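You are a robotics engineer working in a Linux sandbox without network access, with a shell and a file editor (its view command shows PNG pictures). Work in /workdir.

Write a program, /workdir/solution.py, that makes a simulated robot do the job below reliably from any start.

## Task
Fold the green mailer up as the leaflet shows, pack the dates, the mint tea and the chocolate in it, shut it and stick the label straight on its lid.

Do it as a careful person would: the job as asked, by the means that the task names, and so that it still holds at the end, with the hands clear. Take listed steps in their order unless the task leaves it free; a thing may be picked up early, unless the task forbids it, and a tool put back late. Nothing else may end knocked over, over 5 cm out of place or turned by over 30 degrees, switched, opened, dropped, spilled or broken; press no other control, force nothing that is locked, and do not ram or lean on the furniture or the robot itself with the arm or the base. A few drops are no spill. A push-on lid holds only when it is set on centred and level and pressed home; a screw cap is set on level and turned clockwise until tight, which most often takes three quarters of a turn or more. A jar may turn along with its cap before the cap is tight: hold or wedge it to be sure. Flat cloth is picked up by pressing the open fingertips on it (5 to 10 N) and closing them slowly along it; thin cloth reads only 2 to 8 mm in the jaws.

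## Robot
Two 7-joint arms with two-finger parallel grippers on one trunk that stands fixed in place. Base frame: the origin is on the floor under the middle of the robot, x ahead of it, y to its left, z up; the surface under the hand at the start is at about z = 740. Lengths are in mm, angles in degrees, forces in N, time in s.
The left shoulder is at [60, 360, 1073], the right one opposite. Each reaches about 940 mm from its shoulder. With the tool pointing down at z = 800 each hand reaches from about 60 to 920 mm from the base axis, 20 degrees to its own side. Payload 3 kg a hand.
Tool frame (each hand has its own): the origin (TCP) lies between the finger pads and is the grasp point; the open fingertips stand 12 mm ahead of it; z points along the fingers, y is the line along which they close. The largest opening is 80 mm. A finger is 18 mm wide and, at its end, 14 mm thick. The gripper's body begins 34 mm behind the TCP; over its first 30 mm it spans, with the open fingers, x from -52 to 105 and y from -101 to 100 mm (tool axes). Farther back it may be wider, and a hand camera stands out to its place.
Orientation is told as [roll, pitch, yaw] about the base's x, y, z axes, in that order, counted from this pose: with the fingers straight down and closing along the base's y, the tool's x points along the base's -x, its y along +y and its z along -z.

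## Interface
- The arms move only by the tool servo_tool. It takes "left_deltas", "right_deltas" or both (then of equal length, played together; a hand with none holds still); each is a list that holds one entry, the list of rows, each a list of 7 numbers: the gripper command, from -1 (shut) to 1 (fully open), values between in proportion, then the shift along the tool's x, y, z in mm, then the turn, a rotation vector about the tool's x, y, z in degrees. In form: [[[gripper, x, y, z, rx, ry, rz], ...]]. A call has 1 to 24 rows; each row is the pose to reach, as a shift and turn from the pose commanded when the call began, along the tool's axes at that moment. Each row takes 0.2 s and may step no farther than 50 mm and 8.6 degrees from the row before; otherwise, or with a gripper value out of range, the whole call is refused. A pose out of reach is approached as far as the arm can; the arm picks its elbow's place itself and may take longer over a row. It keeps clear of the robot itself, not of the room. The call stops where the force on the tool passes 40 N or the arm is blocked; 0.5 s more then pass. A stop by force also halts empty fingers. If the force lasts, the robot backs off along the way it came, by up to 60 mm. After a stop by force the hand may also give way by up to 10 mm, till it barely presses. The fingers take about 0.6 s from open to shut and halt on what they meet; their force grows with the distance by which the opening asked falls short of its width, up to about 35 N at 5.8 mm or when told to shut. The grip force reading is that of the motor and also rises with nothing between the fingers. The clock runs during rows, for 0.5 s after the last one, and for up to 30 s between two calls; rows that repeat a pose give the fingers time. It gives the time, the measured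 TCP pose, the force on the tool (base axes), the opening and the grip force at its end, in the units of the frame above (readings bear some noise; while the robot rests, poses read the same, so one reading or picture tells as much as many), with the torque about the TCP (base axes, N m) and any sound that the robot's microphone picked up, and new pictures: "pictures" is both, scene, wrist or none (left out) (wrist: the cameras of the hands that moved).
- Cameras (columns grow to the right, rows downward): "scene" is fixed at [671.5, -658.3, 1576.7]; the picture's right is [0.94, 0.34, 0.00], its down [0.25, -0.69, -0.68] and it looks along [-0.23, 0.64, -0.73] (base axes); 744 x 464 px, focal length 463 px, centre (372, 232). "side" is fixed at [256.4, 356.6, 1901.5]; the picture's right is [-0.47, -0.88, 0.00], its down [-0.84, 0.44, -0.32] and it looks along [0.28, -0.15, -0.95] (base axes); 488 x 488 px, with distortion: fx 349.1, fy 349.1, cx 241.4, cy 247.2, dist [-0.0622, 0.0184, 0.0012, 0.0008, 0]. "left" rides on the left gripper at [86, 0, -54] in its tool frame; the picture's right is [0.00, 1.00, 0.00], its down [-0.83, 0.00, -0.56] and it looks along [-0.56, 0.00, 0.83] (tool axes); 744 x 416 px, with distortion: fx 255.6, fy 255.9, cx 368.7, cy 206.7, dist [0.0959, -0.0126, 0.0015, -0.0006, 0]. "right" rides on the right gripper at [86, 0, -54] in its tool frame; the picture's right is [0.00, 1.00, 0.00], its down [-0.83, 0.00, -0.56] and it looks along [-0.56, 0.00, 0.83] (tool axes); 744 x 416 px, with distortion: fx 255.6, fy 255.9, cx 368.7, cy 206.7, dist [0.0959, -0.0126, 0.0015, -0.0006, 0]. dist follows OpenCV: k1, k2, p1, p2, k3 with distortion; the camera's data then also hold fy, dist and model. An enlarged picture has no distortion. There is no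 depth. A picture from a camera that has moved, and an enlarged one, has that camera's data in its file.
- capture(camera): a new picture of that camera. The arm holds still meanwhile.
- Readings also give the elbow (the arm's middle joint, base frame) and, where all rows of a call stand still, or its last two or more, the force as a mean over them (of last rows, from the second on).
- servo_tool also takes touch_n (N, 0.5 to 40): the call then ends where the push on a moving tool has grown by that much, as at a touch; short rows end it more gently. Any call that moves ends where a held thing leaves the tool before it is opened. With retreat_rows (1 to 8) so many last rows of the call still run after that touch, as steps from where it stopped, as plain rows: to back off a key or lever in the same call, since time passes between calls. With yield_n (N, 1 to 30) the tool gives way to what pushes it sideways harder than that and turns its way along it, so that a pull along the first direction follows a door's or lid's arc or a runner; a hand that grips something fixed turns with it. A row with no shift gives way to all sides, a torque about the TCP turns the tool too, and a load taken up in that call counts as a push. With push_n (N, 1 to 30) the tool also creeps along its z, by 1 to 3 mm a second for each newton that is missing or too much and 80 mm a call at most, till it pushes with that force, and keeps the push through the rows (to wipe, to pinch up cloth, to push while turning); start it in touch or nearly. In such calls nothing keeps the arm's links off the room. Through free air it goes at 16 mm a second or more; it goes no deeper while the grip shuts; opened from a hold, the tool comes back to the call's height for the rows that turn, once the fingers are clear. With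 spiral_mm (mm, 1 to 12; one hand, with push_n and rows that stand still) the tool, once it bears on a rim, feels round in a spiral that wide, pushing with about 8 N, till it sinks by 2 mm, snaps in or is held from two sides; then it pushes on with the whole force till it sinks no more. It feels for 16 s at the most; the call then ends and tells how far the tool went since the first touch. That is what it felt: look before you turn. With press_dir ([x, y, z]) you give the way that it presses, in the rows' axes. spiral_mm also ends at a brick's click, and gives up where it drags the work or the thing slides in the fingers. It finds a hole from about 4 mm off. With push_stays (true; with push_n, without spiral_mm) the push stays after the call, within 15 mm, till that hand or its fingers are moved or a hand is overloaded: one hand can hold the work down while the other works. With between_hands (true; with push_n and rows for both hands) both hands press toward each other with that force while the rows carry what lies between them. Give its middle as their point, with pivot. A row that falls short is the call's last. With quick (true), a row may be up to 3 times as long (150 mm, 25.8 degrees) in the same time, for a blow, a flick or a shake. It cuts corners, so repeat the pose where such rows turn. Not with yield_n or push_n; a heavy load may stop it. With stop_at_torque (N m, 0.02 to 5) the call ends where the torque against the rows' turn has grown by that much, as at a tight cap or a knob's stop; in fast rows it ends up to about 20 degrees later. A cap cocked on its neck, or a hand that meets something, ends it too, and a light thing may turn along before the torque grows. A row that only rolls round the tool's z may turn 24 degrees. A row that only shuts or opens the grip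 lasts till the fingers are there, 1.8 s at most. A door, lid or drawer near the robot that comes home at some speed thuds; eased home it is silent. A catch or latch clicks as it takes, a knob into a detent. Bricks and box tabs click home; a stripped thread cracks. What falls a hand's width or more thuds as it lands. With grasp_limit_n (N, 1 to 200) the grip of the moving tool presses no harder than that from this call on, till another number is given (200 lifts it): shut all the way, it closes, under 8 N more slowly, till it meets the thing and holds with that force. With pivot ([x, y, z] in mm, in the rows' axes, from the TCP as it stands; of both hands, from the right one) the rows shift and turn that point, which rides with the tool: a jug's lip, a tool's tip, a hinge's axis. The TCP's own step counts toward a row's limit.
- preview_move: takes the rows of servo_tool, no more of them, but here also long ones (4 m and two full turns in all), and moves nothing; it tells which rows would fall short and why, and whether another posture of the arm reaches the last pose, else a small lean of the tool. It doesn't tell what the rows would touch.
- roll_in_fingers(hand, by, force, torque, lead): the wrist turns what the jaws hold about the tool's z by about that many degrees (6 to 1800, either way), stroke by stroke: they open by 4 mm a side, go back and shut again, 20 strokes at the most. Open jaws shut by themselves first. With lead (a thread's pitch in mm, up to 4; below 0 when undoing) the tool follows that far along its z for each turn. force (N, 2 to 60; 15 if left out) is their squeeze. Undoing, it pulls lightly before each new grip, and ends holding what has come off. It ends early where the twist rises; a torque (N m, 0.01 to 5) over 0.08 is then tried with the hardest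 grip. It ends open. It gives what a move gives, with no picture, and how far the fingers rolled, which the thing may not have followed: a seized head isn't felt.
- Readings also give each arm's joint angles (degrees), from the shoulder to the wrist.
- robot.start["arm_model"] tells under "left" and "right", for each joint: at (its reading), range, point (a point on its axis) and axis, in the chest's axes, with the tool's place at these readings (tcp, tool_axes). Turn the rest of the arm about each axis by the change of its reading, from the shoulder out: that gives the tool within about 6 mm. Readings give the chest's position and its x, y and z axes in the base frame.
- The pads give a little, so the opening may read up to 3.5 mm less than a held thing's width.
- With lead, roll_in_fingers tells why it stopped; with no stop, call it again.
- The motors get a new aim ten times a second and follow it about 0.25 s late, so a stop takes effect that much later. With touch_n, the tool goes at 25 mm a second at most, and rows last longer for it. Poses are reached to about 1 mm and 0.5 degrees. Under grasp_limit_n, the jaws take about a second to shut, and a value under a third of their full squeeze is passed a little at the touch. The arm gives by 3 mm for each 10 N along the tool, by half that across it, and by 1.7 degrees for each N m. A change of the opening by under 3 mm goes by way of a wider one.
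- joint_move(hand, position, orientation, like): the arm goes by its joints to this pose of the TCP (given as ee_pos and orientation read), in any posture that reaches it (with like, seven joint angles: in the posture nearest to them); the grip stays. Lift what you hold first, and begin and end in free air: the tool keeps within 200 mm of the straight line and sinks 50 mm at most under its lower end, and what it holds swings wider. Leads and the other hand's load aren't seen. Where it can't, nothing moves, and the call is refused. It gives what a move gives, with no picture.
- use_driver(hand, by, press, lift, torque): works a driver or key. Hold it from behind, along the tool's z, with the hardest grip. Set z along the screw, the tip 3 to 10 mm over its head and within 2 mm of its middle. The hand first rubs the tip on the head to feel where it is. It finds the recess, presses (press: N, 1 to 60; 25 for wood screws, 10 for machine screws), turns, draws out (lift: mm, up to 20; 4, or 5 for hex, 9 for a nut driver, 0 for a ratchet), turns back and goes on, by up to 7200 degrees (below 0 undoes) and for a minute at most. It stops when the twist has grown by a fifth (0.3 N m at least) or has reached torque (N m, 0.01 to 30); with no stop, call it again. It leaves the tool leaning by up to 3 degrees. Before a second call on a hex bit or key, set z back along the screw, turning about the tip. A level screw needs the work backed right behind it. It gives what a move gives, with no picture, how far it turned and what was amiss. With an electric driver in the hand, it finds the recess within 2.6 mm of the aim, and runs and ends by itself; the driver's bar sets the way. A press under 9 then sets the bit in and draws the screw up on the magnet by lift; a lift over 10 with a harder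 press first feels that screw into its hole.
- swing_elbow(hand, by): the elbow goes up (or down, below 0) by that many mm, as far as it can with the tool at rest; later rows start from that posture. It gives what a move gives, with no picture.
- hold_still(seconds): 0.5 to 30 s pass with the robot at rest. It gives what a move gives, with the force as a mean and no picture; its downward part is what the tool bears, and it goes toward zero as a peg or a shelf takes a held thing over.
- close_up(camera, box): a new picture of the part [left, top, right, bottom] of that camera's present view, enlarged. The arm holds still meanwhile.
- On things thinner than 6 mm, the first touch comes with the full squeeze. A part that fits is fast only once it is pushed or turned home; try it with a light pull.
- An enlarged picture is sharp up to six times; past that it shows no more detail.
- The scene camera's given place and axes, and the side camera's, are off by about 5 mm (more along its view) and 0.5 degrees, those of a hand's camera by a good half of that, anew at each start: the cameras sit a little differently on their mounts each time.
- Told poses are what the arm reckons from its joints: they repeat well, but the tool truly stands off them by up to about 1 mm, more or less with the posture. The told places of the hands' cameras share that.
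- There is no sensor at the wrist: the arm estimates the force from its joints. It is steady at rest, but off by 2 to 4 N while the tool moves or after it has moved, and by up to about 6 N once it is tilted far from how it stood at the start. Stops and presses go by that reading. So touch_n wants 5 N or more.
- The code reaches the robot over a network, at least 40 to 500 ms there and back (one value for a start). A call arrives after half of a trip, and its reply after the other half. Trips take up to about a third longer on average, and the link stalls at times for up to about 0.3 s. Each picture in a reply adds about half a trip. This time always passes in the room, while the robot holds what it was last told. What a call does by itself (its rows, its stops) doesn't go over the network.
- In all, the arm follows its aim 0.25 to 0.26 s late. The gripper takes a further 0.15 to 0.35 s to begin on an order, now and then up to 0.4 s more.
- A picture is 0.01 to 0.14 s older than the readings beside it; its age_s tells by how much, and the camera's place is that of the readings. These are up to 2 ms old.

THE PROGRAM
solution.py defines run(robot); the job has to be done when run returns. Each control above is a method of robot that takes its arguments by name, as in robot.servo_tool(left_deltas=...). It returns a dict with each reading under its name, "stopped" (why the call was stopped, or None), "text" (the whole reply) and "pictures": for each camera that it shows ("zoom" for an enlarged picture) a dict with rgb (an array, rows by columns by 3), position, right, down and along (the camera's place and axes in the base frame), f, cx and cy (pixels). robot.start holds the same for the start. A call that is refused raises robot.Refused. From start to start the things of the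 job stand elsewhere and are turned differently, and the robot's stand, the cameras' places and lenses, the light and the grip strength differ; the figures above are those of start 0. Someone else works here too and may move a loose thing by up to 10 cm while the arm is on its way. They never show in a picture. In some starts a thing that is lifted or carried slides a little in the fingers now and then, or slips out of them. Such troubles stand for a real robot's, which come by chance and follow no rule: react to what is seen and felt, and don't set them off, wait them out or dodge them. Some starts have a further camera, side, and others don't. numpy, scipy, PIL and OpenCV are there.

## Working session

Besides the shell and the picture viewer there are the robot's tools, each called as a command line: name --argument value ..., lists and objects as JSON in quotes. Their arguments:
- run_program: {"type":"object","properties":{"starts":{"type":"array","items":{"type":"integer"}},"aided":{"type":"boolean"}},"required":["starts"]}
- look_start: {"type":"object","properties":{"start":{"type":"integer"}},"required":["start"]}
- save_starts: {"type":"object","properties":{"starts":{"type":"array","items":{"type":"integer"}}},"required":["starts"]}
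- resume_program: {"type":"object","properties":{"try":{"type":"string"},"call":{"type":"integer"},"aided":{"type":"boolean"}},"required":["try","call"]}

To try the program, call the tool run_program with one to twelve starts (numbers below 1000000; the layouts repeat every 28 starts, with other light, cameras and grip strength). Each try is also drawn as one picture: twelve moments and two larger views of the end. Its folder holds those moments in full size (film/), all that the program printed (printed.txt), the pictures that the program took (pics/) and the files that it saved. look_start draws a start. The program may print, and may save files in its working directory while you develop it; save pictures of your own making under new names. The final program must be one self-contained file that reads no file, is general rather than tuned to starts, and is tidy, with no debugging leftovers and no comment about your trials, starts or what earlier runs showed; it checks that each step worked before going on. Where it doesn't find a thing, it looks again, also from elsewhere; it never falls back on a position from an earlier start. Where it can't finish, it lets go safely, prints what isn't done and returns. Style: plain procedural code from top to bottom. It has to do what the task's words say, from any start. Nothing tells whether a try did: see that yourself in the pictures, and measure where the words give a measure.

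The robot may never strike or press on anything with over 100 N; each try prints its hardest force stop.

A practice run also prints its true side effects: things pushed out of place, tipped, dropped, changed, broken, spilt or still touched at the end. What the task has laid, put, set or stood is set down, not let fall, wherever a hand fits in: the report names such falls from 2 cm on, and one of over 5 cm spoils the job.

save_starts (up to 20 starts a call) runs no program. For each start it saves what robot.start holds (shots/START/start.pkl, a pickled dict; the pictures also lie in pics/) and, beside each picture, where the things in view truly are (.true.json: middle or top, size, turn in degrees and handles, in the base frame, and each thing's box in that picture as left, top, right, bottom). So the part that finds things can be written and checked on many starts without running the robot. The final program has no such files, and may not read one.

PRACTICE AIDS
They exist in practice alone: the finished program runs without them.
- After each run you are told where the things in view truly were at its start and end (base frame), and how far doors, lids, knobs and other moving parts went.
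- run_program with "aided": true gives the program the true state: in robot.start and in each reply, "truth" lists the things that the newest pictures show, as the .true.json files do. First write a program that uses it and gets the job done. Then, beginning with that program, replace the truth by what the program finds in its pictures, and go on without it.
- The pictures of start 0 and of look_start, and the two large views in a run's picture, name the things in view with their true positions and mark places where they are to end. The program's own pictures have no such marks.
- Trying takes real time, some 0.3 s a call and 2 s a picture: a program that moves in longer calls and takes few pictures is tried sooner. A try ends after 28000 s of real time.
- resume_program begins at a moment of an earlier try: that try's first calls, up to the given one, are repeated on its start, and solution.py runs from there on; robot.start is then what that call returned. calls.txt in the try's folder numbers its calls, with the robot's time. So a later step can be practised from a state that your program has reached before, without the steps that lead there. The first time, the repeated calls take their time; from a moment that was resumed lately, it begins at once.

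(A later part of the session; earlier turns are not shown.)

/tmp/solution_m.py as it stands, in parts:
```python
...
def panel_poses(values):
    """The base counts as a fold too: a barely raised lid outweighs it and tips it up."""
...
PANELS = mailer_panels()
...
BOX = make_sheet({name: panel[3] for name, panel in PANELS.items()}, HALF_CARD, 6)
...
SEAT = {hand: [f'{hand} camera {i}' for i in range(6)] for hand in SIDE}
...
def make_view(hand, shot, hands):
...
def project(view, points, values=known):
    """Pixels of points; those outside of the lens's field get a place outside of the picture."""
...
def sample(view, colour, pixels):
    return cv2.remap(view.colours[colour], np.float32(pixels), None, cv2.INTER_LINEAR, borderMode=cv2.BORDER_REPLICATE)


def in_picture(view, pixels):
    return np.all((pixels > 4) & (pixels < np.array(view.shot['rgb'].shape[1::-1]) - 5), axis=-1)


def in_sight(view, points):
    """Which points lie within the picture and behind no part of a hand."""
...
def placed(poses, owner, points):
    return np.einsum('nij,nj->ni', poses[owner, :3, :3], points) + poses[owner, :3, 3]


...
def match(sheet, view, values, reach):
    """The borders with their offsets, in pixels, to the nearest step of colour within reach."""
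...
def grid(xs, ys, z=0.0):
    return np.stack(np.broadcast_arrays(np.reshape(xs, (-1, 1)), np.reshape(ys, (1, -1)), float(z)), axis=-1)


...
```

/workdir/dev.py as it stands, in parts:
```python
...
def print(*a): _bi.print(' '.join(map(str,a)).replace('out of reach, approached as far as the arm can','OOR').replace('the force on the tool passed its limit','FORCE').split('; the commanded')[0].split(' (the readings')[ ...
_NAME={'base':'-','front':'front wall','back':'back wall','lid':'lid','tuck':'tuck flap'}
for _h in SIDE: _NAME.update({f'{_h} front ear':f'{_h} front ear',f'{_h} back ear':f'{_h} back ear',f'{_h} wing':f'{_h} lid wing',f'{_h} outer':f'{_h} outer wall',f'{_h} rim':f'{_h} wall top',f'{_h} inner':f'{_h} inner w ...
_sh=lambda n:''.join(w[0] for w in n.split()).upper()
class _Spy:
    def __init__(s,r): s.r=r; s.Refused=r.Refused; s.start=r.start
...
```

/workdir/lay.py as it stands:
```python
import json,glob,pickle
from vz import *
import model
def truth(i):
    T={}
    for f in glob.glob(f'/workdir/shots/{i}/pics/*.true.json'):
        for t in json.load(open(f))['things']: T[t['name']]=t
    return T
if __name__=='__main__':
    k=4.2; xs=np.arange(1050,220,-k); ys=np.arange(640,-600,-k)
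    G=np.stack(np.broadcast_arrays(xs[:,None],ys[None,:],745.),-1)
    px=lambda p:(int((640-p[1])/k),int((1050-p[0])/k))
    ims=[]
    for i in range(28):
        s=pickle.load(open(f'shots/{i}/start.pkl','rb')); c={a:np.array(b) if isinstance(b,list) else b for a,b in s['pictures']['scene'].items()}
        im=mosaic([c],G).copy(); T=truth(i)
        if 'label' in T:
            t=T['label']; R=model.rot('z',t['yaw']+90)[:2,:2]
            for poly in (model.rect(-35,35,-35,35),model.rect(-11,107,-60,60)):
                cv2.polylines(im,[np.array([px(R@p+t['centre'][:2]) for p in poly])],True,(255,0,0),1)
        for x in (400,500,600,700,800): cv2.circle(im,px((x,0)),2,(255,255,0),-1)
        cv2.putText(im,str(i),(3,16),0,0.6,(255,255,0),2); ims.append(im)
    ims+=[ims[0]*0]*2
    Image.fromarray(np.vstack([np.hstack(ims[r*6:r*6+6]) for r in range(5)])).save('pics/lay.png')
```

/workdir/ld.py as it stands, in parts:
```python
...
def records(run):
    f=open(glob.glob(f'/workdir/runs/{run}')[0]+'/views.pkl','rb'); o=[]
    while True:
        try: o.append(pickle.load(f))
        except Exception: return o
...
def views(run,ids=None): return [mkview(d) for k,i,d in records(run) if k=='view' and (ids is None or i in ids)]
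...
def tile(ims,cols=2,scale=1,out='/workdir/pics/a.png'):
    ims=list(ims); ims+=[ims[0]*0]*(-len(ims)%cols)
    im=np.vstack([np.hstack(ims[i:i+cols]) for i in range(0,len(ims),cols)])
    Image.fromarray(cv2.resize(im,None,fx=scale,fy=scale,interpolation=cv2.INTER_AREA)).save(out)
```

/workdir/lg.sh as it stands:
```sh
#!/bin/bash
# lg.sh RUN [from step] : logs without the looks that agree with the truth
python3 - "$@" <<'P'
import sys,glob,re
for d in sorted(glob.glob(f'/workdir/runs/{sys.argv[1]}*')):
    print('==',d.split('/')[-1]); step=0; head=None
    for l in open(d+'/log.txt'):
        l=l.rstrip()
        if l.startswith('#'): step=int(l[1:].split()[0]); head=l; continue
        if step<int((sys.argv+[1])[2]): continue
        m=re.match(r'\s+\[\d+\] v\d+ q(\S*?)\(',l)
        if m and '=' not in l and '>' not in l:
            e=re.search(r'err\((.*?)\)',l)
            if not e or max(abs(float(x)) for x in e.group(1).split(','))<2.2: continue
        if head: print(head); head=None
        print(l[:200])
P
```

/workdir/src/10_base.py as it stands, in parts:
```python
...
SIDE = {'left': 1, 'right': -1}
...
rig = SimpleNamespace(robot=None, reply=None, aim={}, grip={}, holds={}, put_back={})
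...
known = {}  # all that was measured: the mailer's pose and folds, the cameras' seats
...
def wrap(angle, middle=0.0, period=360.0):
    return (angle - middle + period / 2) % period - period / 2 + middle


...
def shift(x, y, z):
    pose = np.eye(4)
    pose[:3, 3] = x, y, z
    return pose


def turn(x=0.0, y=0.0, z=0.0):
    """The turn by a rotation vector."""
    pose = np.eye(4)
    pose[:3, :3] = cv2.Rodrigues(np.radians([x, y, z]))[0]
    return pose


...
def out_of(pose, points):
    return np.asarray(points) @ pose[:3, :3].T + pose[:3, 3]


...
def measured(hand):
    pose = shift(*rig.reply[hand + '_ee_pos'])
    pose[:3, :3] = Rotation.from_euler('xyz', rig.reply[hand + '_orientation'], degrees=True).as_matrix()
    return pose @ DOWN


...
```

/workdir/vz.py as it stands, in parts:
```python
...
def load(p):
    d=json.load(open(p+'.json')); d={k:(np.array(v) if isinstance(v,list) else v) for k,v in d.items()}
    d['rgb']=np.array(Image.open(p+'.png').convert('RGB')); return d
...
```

```bash
cd /workdir; ./lg.sh 068 1 | cut -c1-170
```

```text
== 068_start5
#6 [92] t=213 folding the left ears
  [96] v1 q.86(264 B)>.86(263 B) (449,16,2) err(-0.5,-0.3,0.2)
  [100] v3 q.89(200) (448,15,2) err(-1.6,-0.5,0.1) F=91/87
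  [117] v7 q.84(106 LBE)>.84(106 LBE) (472,30,-1) err(-1.1,-1.1,-0.6) LFE=22/23 LBE=105/30
  [124] v9 q.98(157) (472,30,-0) err(-1.2,-0.8,-0.4) LFE=88/88 LBE=85/85
  T F=86 B=79 LFE=88 LBE=85 RFE=-6 RBE=-11 RW=5
#7 [125] t=289 raising the left wall
  [140] v11 q.97(247) (474,31,-0) err(-0.1,-1.6,-0.3) B=79/78 LO=36 LI=5/1
  T LO=37
#8 [141] t=323 squaring the back wall
  [147] v13 q.97(246) (474,32,-0) err(-1.2,-0.9,-0.2) B=88/87
  T B=87
#9 [148] t=340 rolling the left wall in
  heard[154] ['roll_side_wall:1055'] click
  [161] v15 q.96(193) (475,33,-0) err(-1.0,-1.0,-0.4) LO=90 LR=39/90
  T LBE=90 LO=90 LR=90 LI=89
#10 [162] t=376 changing hands
  [167] v17 q.94(494) (475,34,-0) err(-0.5,-0.5,-0.2) LO=94/90
#11 [168] t=388 folding the right ears
  [172] v19 q.78(292 B LFE LBE)>.77(347 LBE RFE) (475,34,-0) err(-1.2,-0.4,-0.0) F=98/86 LBE=3/89 LO=97/90
  [176] v21 q.86(192 LBE)>.88(195) (476,34,-0) err(-0.8,-0.7,-0.1) F=85/87 LFE=83/89 LBE=3/89 LO=97/90
  [184] v23 q.91(249 LBE)>.87(255 LBE) (470,161,0) err(-0.9,-0.5,0.4) LFE=82/89 LBE=3/89 LO=97/90
  ![190] ['fold_ears:965'] stopped in row 14 (right hand): the held thing left the tool
  [195] v25 q.71(119 LBE RFE)>.66(122 B LFE LBE RFE)>.67(117 B LFE RFE RW) (472,162,1) err(0.2,-0.3,0.4) LFE=82/89 LO=98/90 RFE=105/25 RBE=30/29
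  [202] v27 q.85(171 LBE)>.82(166 RW) (471,162,1) err(-1.9,0.5,0.4) LFE=82/89 LBE=3/89 LO=98/90 RFE=88 RBE=90
  T RFE=147 RBE=150
#12 [203] t=484 raising the right wall
  [217] v29 q.88(224 LBE)>.87(222) (473,160,0) err(-0.3,0.2,0.5) B=91/88 LFE=82/89 LBE=3/89 LO=98/90 RO=35 RI=6/1
  T RBE=88 RO=73
#14 [219] t=520 rolling the right wall in
  heard[225] ['roll_side_wall:1055'] click
  [232] v31 q.83(203 LBE RFE RBE)>.85(223 RFE) (474,159,1) err(-0.6,0.3,-0.0) LFE=81/89 LBE=69/89 LO=98/90 RO=93 RR=45
  T RFE=90 RO=90 RR=90 RI=90
#15 [233] t=559 folding the right wing
  [240] v33 q.83(184) (475,160,1) err(0.5,0.1,-0.3) LFE=81/89 LBE=69/89 LO=98/90 RW=90/88
Setback in folding the right wing: the right wing stands at 90 degrees
  T RW=88
  [249] v35 q.89(464 LBE)>.90(470) (474,160,1) err(-0.7,0.1,-0.5) LFE=81/89 LO=95/90 RFE=83/89 RO=94/90
  [252] v37 q.84(323 LFE LW)>.85(330 LFE) (475,160,0) err(-0.3,-0.0,-0.6) L=-5/-1 LFE=81/89 LBE=69/89 LO=95/90
  [259] v39 q.88(226 RFE)>.88(225) (475,160,1) err(-0.6,-0.4,0.6) B=87/83 L=-6/-1 LFE=81/89 LBE=69/89
  [266] v41 q.82(182 LFE)>.82(188) (476,159,1) err(-0.5,-0.0,0.8) LFE=82/89 LBE=69/89 RW=98/95 RO=96/90
  T B=83 L=-5 RW=95
#16 [267] t=666 making room for the lid
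  [273] v43 q.90(479 LBE)>.90(482) (476,159,0) err(-0.3,0.2,0.4) LFE=81/89 LO=95/90 RFE=83/89 RO=95/90
  [277] v45 q.90(294 LFE)>.91(297 LFE) (476,159,0) err(-0.0,0.0,0.1) LFE=81/89 LBE=69/89 LO=99/90
  [281] v47 q.91(223) (477,159,-0) err(-0.0,-0.1,-0.0) F=84/87 LFE=81/89 LBE=69/89 LO=99/90 RFE=83/89
  [289] v49 q.83(227) (469,30,0) err(-0.5,0.6,0.5) LFE=81/89 LBE=69/89 LO=98/90
  [294] v51 q.90(471 LBE)>.91(479) (469,30,0) err(-0.7,0.7,0.2) LFE=81/89 LO=95/90 RFE=83/89 RO=94/90
  T L=-1
#17 [295] t=731 folding the tuck flap
  [298] v53 q.82(360 LBE)>.84(369 RBE) (469,30,-0) err(-1.1,1.2,-0.1) RFE=83/89 RBE=84/89 RO=94/90
  [311] v55 q.60(260 B F T LBE)>.60(260 B F T LBE)>.67(238 T LFE RFE) (468,28,0) err(-3.0,-2.0,0.4) T=68 LW=-7/2 RFE=84/90 RBE=85/90
  T L=1 T=55
#18 [312] t=774 folding the left wing
  [319] v57 q.72(267 B T RFE RO)>.72(267 B T RFE RO)>.78(266 T RFE) (468,28,1) err(-2.1,-1.7,-0.4) LW=100/95 RFE=85/89 RO=95/90 RI=90/85
  T L=-5 LW=95 LR=86 LI=93 RR=95 RI=85
#19 [320] t=814 opening the lid wide
  [328] v59 q.83(389 L T LW)>.85(409 L LW) (471,31,-0) err(-0.1,1.1,-0.1) L=-55/-57 RFE=84/89 RBE=84/89 RI=90/85
  T L=-57
#20 [329] t=849 packing the dates
  [341] v63 q.50(160 B LBE LR LI)>.50(160 B LBE LR LI)>.55(187 B LI RFE RO) (469,28,0) err(-1.6,-0.6,0.2) L=-47/-56 RO=111/90 RI=90/85
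#21 [348] t=914 packing the chocolate
  chocolate v65 err [5.8, -1.3, -9.2, -1.0]
Setback in packing the chocolate: the chocolate is not in the fingers
  [365] v69 q.89(601 LI RI)>.88(557 LI RI) (470,26,0) err(-0.1,-0.1,0.1) LFE=83/89 RBE=85/89 RI=90/84
  [368] v71 q.80(456 RI)>.84(440) (470,27,0) err(-0.5,1.1,0.1) RFE=85/89 RBE=84/89 RI=90/84
Setback in packing the chocolate: the chocolate is not in the fingers
  ![383] ['clear_away:1493', 'clear_away:1389', 'let_go:734'] stopped in row 14 (left hand): FORCE at 40 N
GAVE UP
END t= 1020.0
```

```bash
cd /workdir; cat ld.py | cut -c1-260
```

```text
import pickle,glob,time,sys,json
for f in sorted(glob.glob('/workdir/src/*.py')): exec(compile(open(f).read(),f,'exec'))
from PIL import Image
def records(run):
    f=open(glob.glob(f'/workdir/runs/{run}')[0]+'/views.pkl','rb'); o=[]
    while True:
        try: o.append(pickle.load(f))
        except Exception: return o
def mkview(d):
    v=make_view(d['hand'],{**d['shot'],'rgb':cv2.imdecode(d['shot']['rgb'],1)},d['hands']); v.truth=d['truth']; v.known=d['known']; v.n=d['n']; return v
def views(run,ids=None): return [mkview(d) for k,i,d in records(run) if k=='view' and (ids is None or i in ids)]
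def draw(view,values=None,sheet=BOX,k=1,colour=None):
    im=view.shot['rgb'] if colour is None else np.uint8(np.dstack([view.colours[colour]*255]*3))
    im=cv2.resize(im,None,fx=k,fy=k,interpolation=cv2.INTER_CUBIC)
    if values:
        f=match(sheet,view,values,2)
        for p,s in zip(f.pixels,f.strength): cv2.circle(im,tuple(((p+.5)*k*16).astype(int)-8),20,(255,255,0) if s else (255,0,0),-1,cv2.LINE_AA,4)
    return im
def tile(ims,cols=2,scale=1,out='/workdir/pics/a.png'):
    ims=list(ims); ims+=[ims[0]*0]*(-len(ims)%cols)
    im=np.vstack([np.hstack(ims[i:i+cols]) for i in range(0,len(ims),cols)])
    Image.fromarray(cv2.resize(im,None,fx=scale,fy=scale,interpolation=cv2.INTER_AREA)).save(out)
```

```bash
cd /workdir && cat >> ld.py <<'P'
NAME={'front':'front wall','back':'back wall','lid':'lid','tuck':'tuck flap'}
for _h in SIDE: NAME.update({f'{_h} front ear':f'{_h} front ear',f'{_h} back ear':f'{_h} back ear',f'{_h} wing':f'{_h} lid wing',f'{_h} outer':f'{_h} outer wall',f'{_h} rim':f'{_h} wall top',f'{_h} inner':f'{_h} inner wall'})
def true_values(values,T):
    v=dict(values); m=T.get('green mailer')
    if m: v.update(x=m['centre'][0],y=m['centre'][1],yaw=wrap(m['yaw']+90))
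    v.update({n:T['green mailer '+k]['now'] for n,k in NAME.items() if 'green mailer '+k in T}); return v
def crop(view,values,size=(620,400),colour=None):
    """overlay, cropped round the mailer"""
    p=project(view,placed(panel_poses(values),BOX.owner,BOX.points),values); p=p[in_picture(view,p)]; lo,hi=p.min(0)-12,p.max(0)+12
    k=min(size/(hi-lo)); c=(lo+hi)/2; M=np.array([[k,0,size[0]/2-k*c[0]],[0,k,size[1]/2-k*c[1]]])
    im=cv2.warpAffine(view.shot['rgb'] if colour is None else np.uint8(np.dstack([view.colours[colour]*255]*3)),M,size,flags=cv2.INTER_CUBIC); f=match(BOX,view,values,3)
    for q,s in zip(f.pixels@M[:,:2]+M[:,2],f.strength): cv2.circle(im,tuple((q*16).astype(int)),24,(255,255,0) if s else (255,0,0),-1,cv2.LINE_AA,4)
    return im
P
python3 - <<'P'
from ld import *
R=records('068*'); L={i:d for k,i,d in R if k=='look'}; ims=[]
for i in (47,55,63):
    v=true_values(L[i]['after'],L[i]['truth'])
    for h in SIDE: v.update({f'{h} {n}':90. for n in('front ear','back ear','outer','rim','inner')})
    known.update(v); ims+=[crop(w,v) for w in views('068*',(i-1,i))]
tile(ims)
P
```

```text
(no output)
```

View /workdir/pics/a.png

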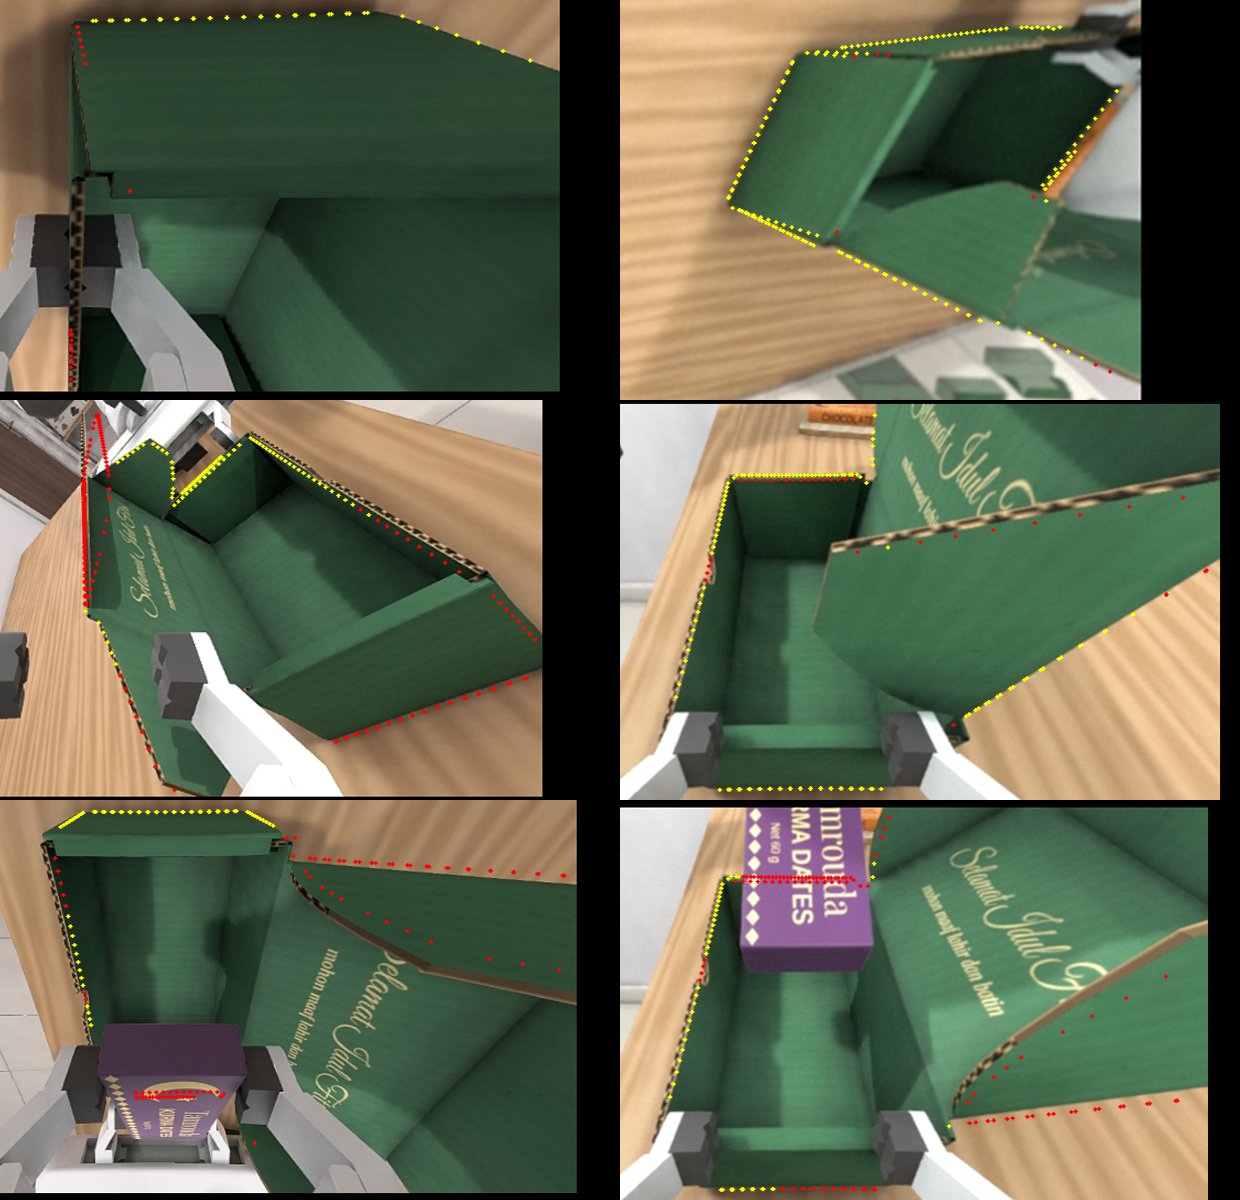

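```bash
cd /workdir; python3 - <<'P'
import json
last=None
for l in open('runs/068_start5/trace.jsonl'):
    r=json.loads(l)
    if 333<=r['n']<=386 and r['where'][0].startswith(('pack','clear')):
        t=r.get('truth') or []; t=t['things'] if isinstance(t,dict) else t; T={x['name']:x for x in t}
        c=T.get('chocolate' if r['n']>348 else 'dates'); s=(r['where'][-1],[round(x) for x in r['left_ee_pos']],r['left_grip_width'],r['left_grasp_force'],round(r['left_contact_force'][2]),c and (c['centre'],c['yaw'],c['tilt']))
        if s[1:]!=last: print(r['n'],*s)
        last=s[1:]
P
```

```text
334 pack:1193 [546, 614, 789] 61.9 0.0 0 ([592.0, 603.0, 757.0], -13.0, 0)
335 pack:1194 [546, 614, 765] 61.9 0.2 0 ([592.0, 603.0, 757.0], -13.0, 0)
336 pack:1195 [546, 614, 765] 43.2 4.6 1 ([592.0, 603.0, 757.0], -14.0, 0)
337 pack:1198 [546, 615, 911] 43.2 3.1 -2 ([592.0, 604.0, 901.0], -14.0, 2)
338 pack:1200 [471, 96, 904] 43.2 3.3 -1 ([471.0, 53.0, 882.0], -90.0, 18)
339 pack:1200 [473, 75, 902] 43.2 3.3 -1 ([474.0, 32.0, 880.0], -90.0, 17)
342 pack:1203 [471, 72, 852] 43.2 3.7 -2 ([472.0, 29.0, 830.0], -90.0, 17)
343 pack:1204 [472, 73, 788] 43.2 4.0 1 ([472.0, 29.0, 767.0], -90.0, 16)
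344 pack:1207 [471, 72, 788] 52.3 0.0 1 ([472.0, 32.0, 751.0], -90.0, 0)
345 pack:1208 [471, 73, 852] 52.3 0.0 -3 ([472.0, 32.0, 751.0], -90.0, 0)
346 pack:1209 [463, 26, 942] 80.1 0.1 -3 ([472.0, 32.0, 751.0], -90.0, 0)
349 over_good:1166 [530, 445, 891] 80.1 0.0 -1 ([553.0, 438.0, 757.0], -13.0, 0)
351 over_good:1166 [537, 442, 806] 80.1 0.1 0 ([563.0, 467.0, 757.0], -7.0, 0)
353 over_good:1166 [540, 469, 816] 80.1 0.1 -1 ([563.0, 467.0, 757.0], -7.0, 0)
355 pack:1193 [517, 471, 789] 61.9 0.0 0 ([563.0, 467.0, 757.0], -7.0, 0)
356 pack:1194 [517, 472, 775] 61.6 0.1 23 ([563.0, 467.0, 757.0], -7.0, 0)
357 pack:1195 [518, 475, 775] 50.7 2.9 21 ([563.0, 467.0, 757.0], -7.0, 0)
359 let_go:738 [518, 476, 776] 62.4 0.0 1 ([564.0, 471.0, 757.0], -7.0, 0)
360 let_go:743 [508, 472, 874] 62.4 0.1 -2 ([564.0, 471.0, 757.0], -7.0, 0)
361 park:728 [449, 231, 921] 80.1 0.1 0 ([564.0, 471.0, 757.0], -7.0, 0)
362 let_go:743 [449, 231, 921] 80.1 0.1 -1 ([564.0, 471.0, 757.0], -7.0, 0)
363 park:728 [449, 231, 921] 80.1 0.1 0 ([564.0, 471.0, 757.0], -7.0, 0)
366 approach:751 [449, 231, 921] 80.1 0.0 0 ([564.0, 471.0, 757.0], -7.0, 0)
369 press_on:761 [449, 232, 921] 80.1 0.2 0 ([564.0, 471.0, 757.0], -7.0, 0)
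370 bear_down:211 [449, 232, 921] 80.1 0.0 -1 ([564.0, 471.0, 757.0], -7.0, 0)
372 bear_down:211 [449, 232, 921] 80.1 0.1 -2 ([564.0, 471.0, 757.0], -7.0, 0)
373 keep_pushing:217 [449, 232, 921] 80.1 0.1 -1 ([564.0, 471.0, 757.0], -7.0, 0)
374 over_good:1166 [540, 468, 891] 80.1 0.0 0 ([564.0, 471.0, 757.0], -7.0, 0)
376 over_good:1166 [541, 475, 816] 80.1 0.0 0 ([564.0, 471.0, 757.0], -7.0, 0)
378 pack:1193 [518, 477, 789] 61.9 0.1 0 ([564.0, 471.0, 757.0], -7.0, 0)
379 pack:1194 [518, 477, 775] 61.6 0.1 27 ([564.0, 471.0, 757.0], -7.0, 0)
380 pack:1195 [519, 480, 774] 49.4 2.8 17 ([565.0, 471.0, 757.0], -9.0, 0)
381 pack:1198 [518, 476, 911] 23.7 0.0 -1 ([565.0, 470.0, 757.0], -10.0, 0)
383 let_go:734 [518, 477, 778] 0.0 0.1 2 ([565.0, 470.0, 757.0], -10.0, 0)
384 let_go:734 [518, 476, 814] 0.0 0.1 0 ([565.0, 470.0, 757.0], -10.0, 0)
385 let_go:743 [518, 476, 814] 0.0 0.0 0 ([565.0, 470.0, 757.0], -10.0, 0)
```

```bash
cd /workdir && python3 - <<'P'
from ld import *
from lay import truth
known.update(dict.fromkeys([*PANELS,*SEAT['left'],*SEAT['right']],0.),z=740.)
o=[]
for i in range(28):
    T=truth(i); S=rig.reply=pickle.load(open(f'shots/{i}/start.pkl','rb')); v=make_view('left',S['pictures']['left'],{k:(measured(k),80) for k in SIDE})
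    t=T['mint tea']; F=shift(*t['centre'][:2],749)@turn(z=t['yaw']); rgb=np.float32(v.shot['rgb'])+6; v.colours['h']=np.log(rgb[...,0]/rgb[...,2]); v.colours['r']=np.log(rgb[...,0]/rgb[...,1])
    def m(P,c):
        P=out_of(F,P); s=in_sight(v,P); return np.median(sample(v,c,project(v,P))[s]) if s.any() else np.nan
    B=grid(range(-50,51,10),(-42,42)); W=grid((-110,110),range(-80,81,20),-9)
    o.append([m(B,'h'),m(B,'r'),m(W,'h'),m(W,'r')])
o=np.array(o); print(np.nanpercentile(o,[0,10,50,90,100],axis=0).round(2))
P
```

```text
[[0.11 0.02 0.41 0.16]
 [0.16 0.03 0.43 0.18]
 [0.22 0.05 0.5  0.2 ]
 [0.28 0.1  0.59 0.26]
 [0.34 0.11 0.65 0.27]]
```

```bash
cd /workdir && ls && wc -l src/*
```

```text
K060.pkl
chk.py
dev.py
ed.py
exp
last.sh
lay.py
ld.py
lg.sh
lib0.py
mk.py
mock.py
model.py
pics
runs
sc.py
ser.py
shots
show.sh
solution.py
src
start0
summ.py
t_flat.py
t_g.py
t_lab.py
t_mock.py
t_plan.py
t_sur.py
tr.py
vz.py
x
  230 src/10_base.py
  230 src/20_vision.py
  164 src/30_find.py
   91 src/40_room.py
  118 src/50_hold.py
  231 src/60_fold.py
  190 src/70_lid.py
   84 src/80_label.py
   81 src/90_run.py
 1419 total
```

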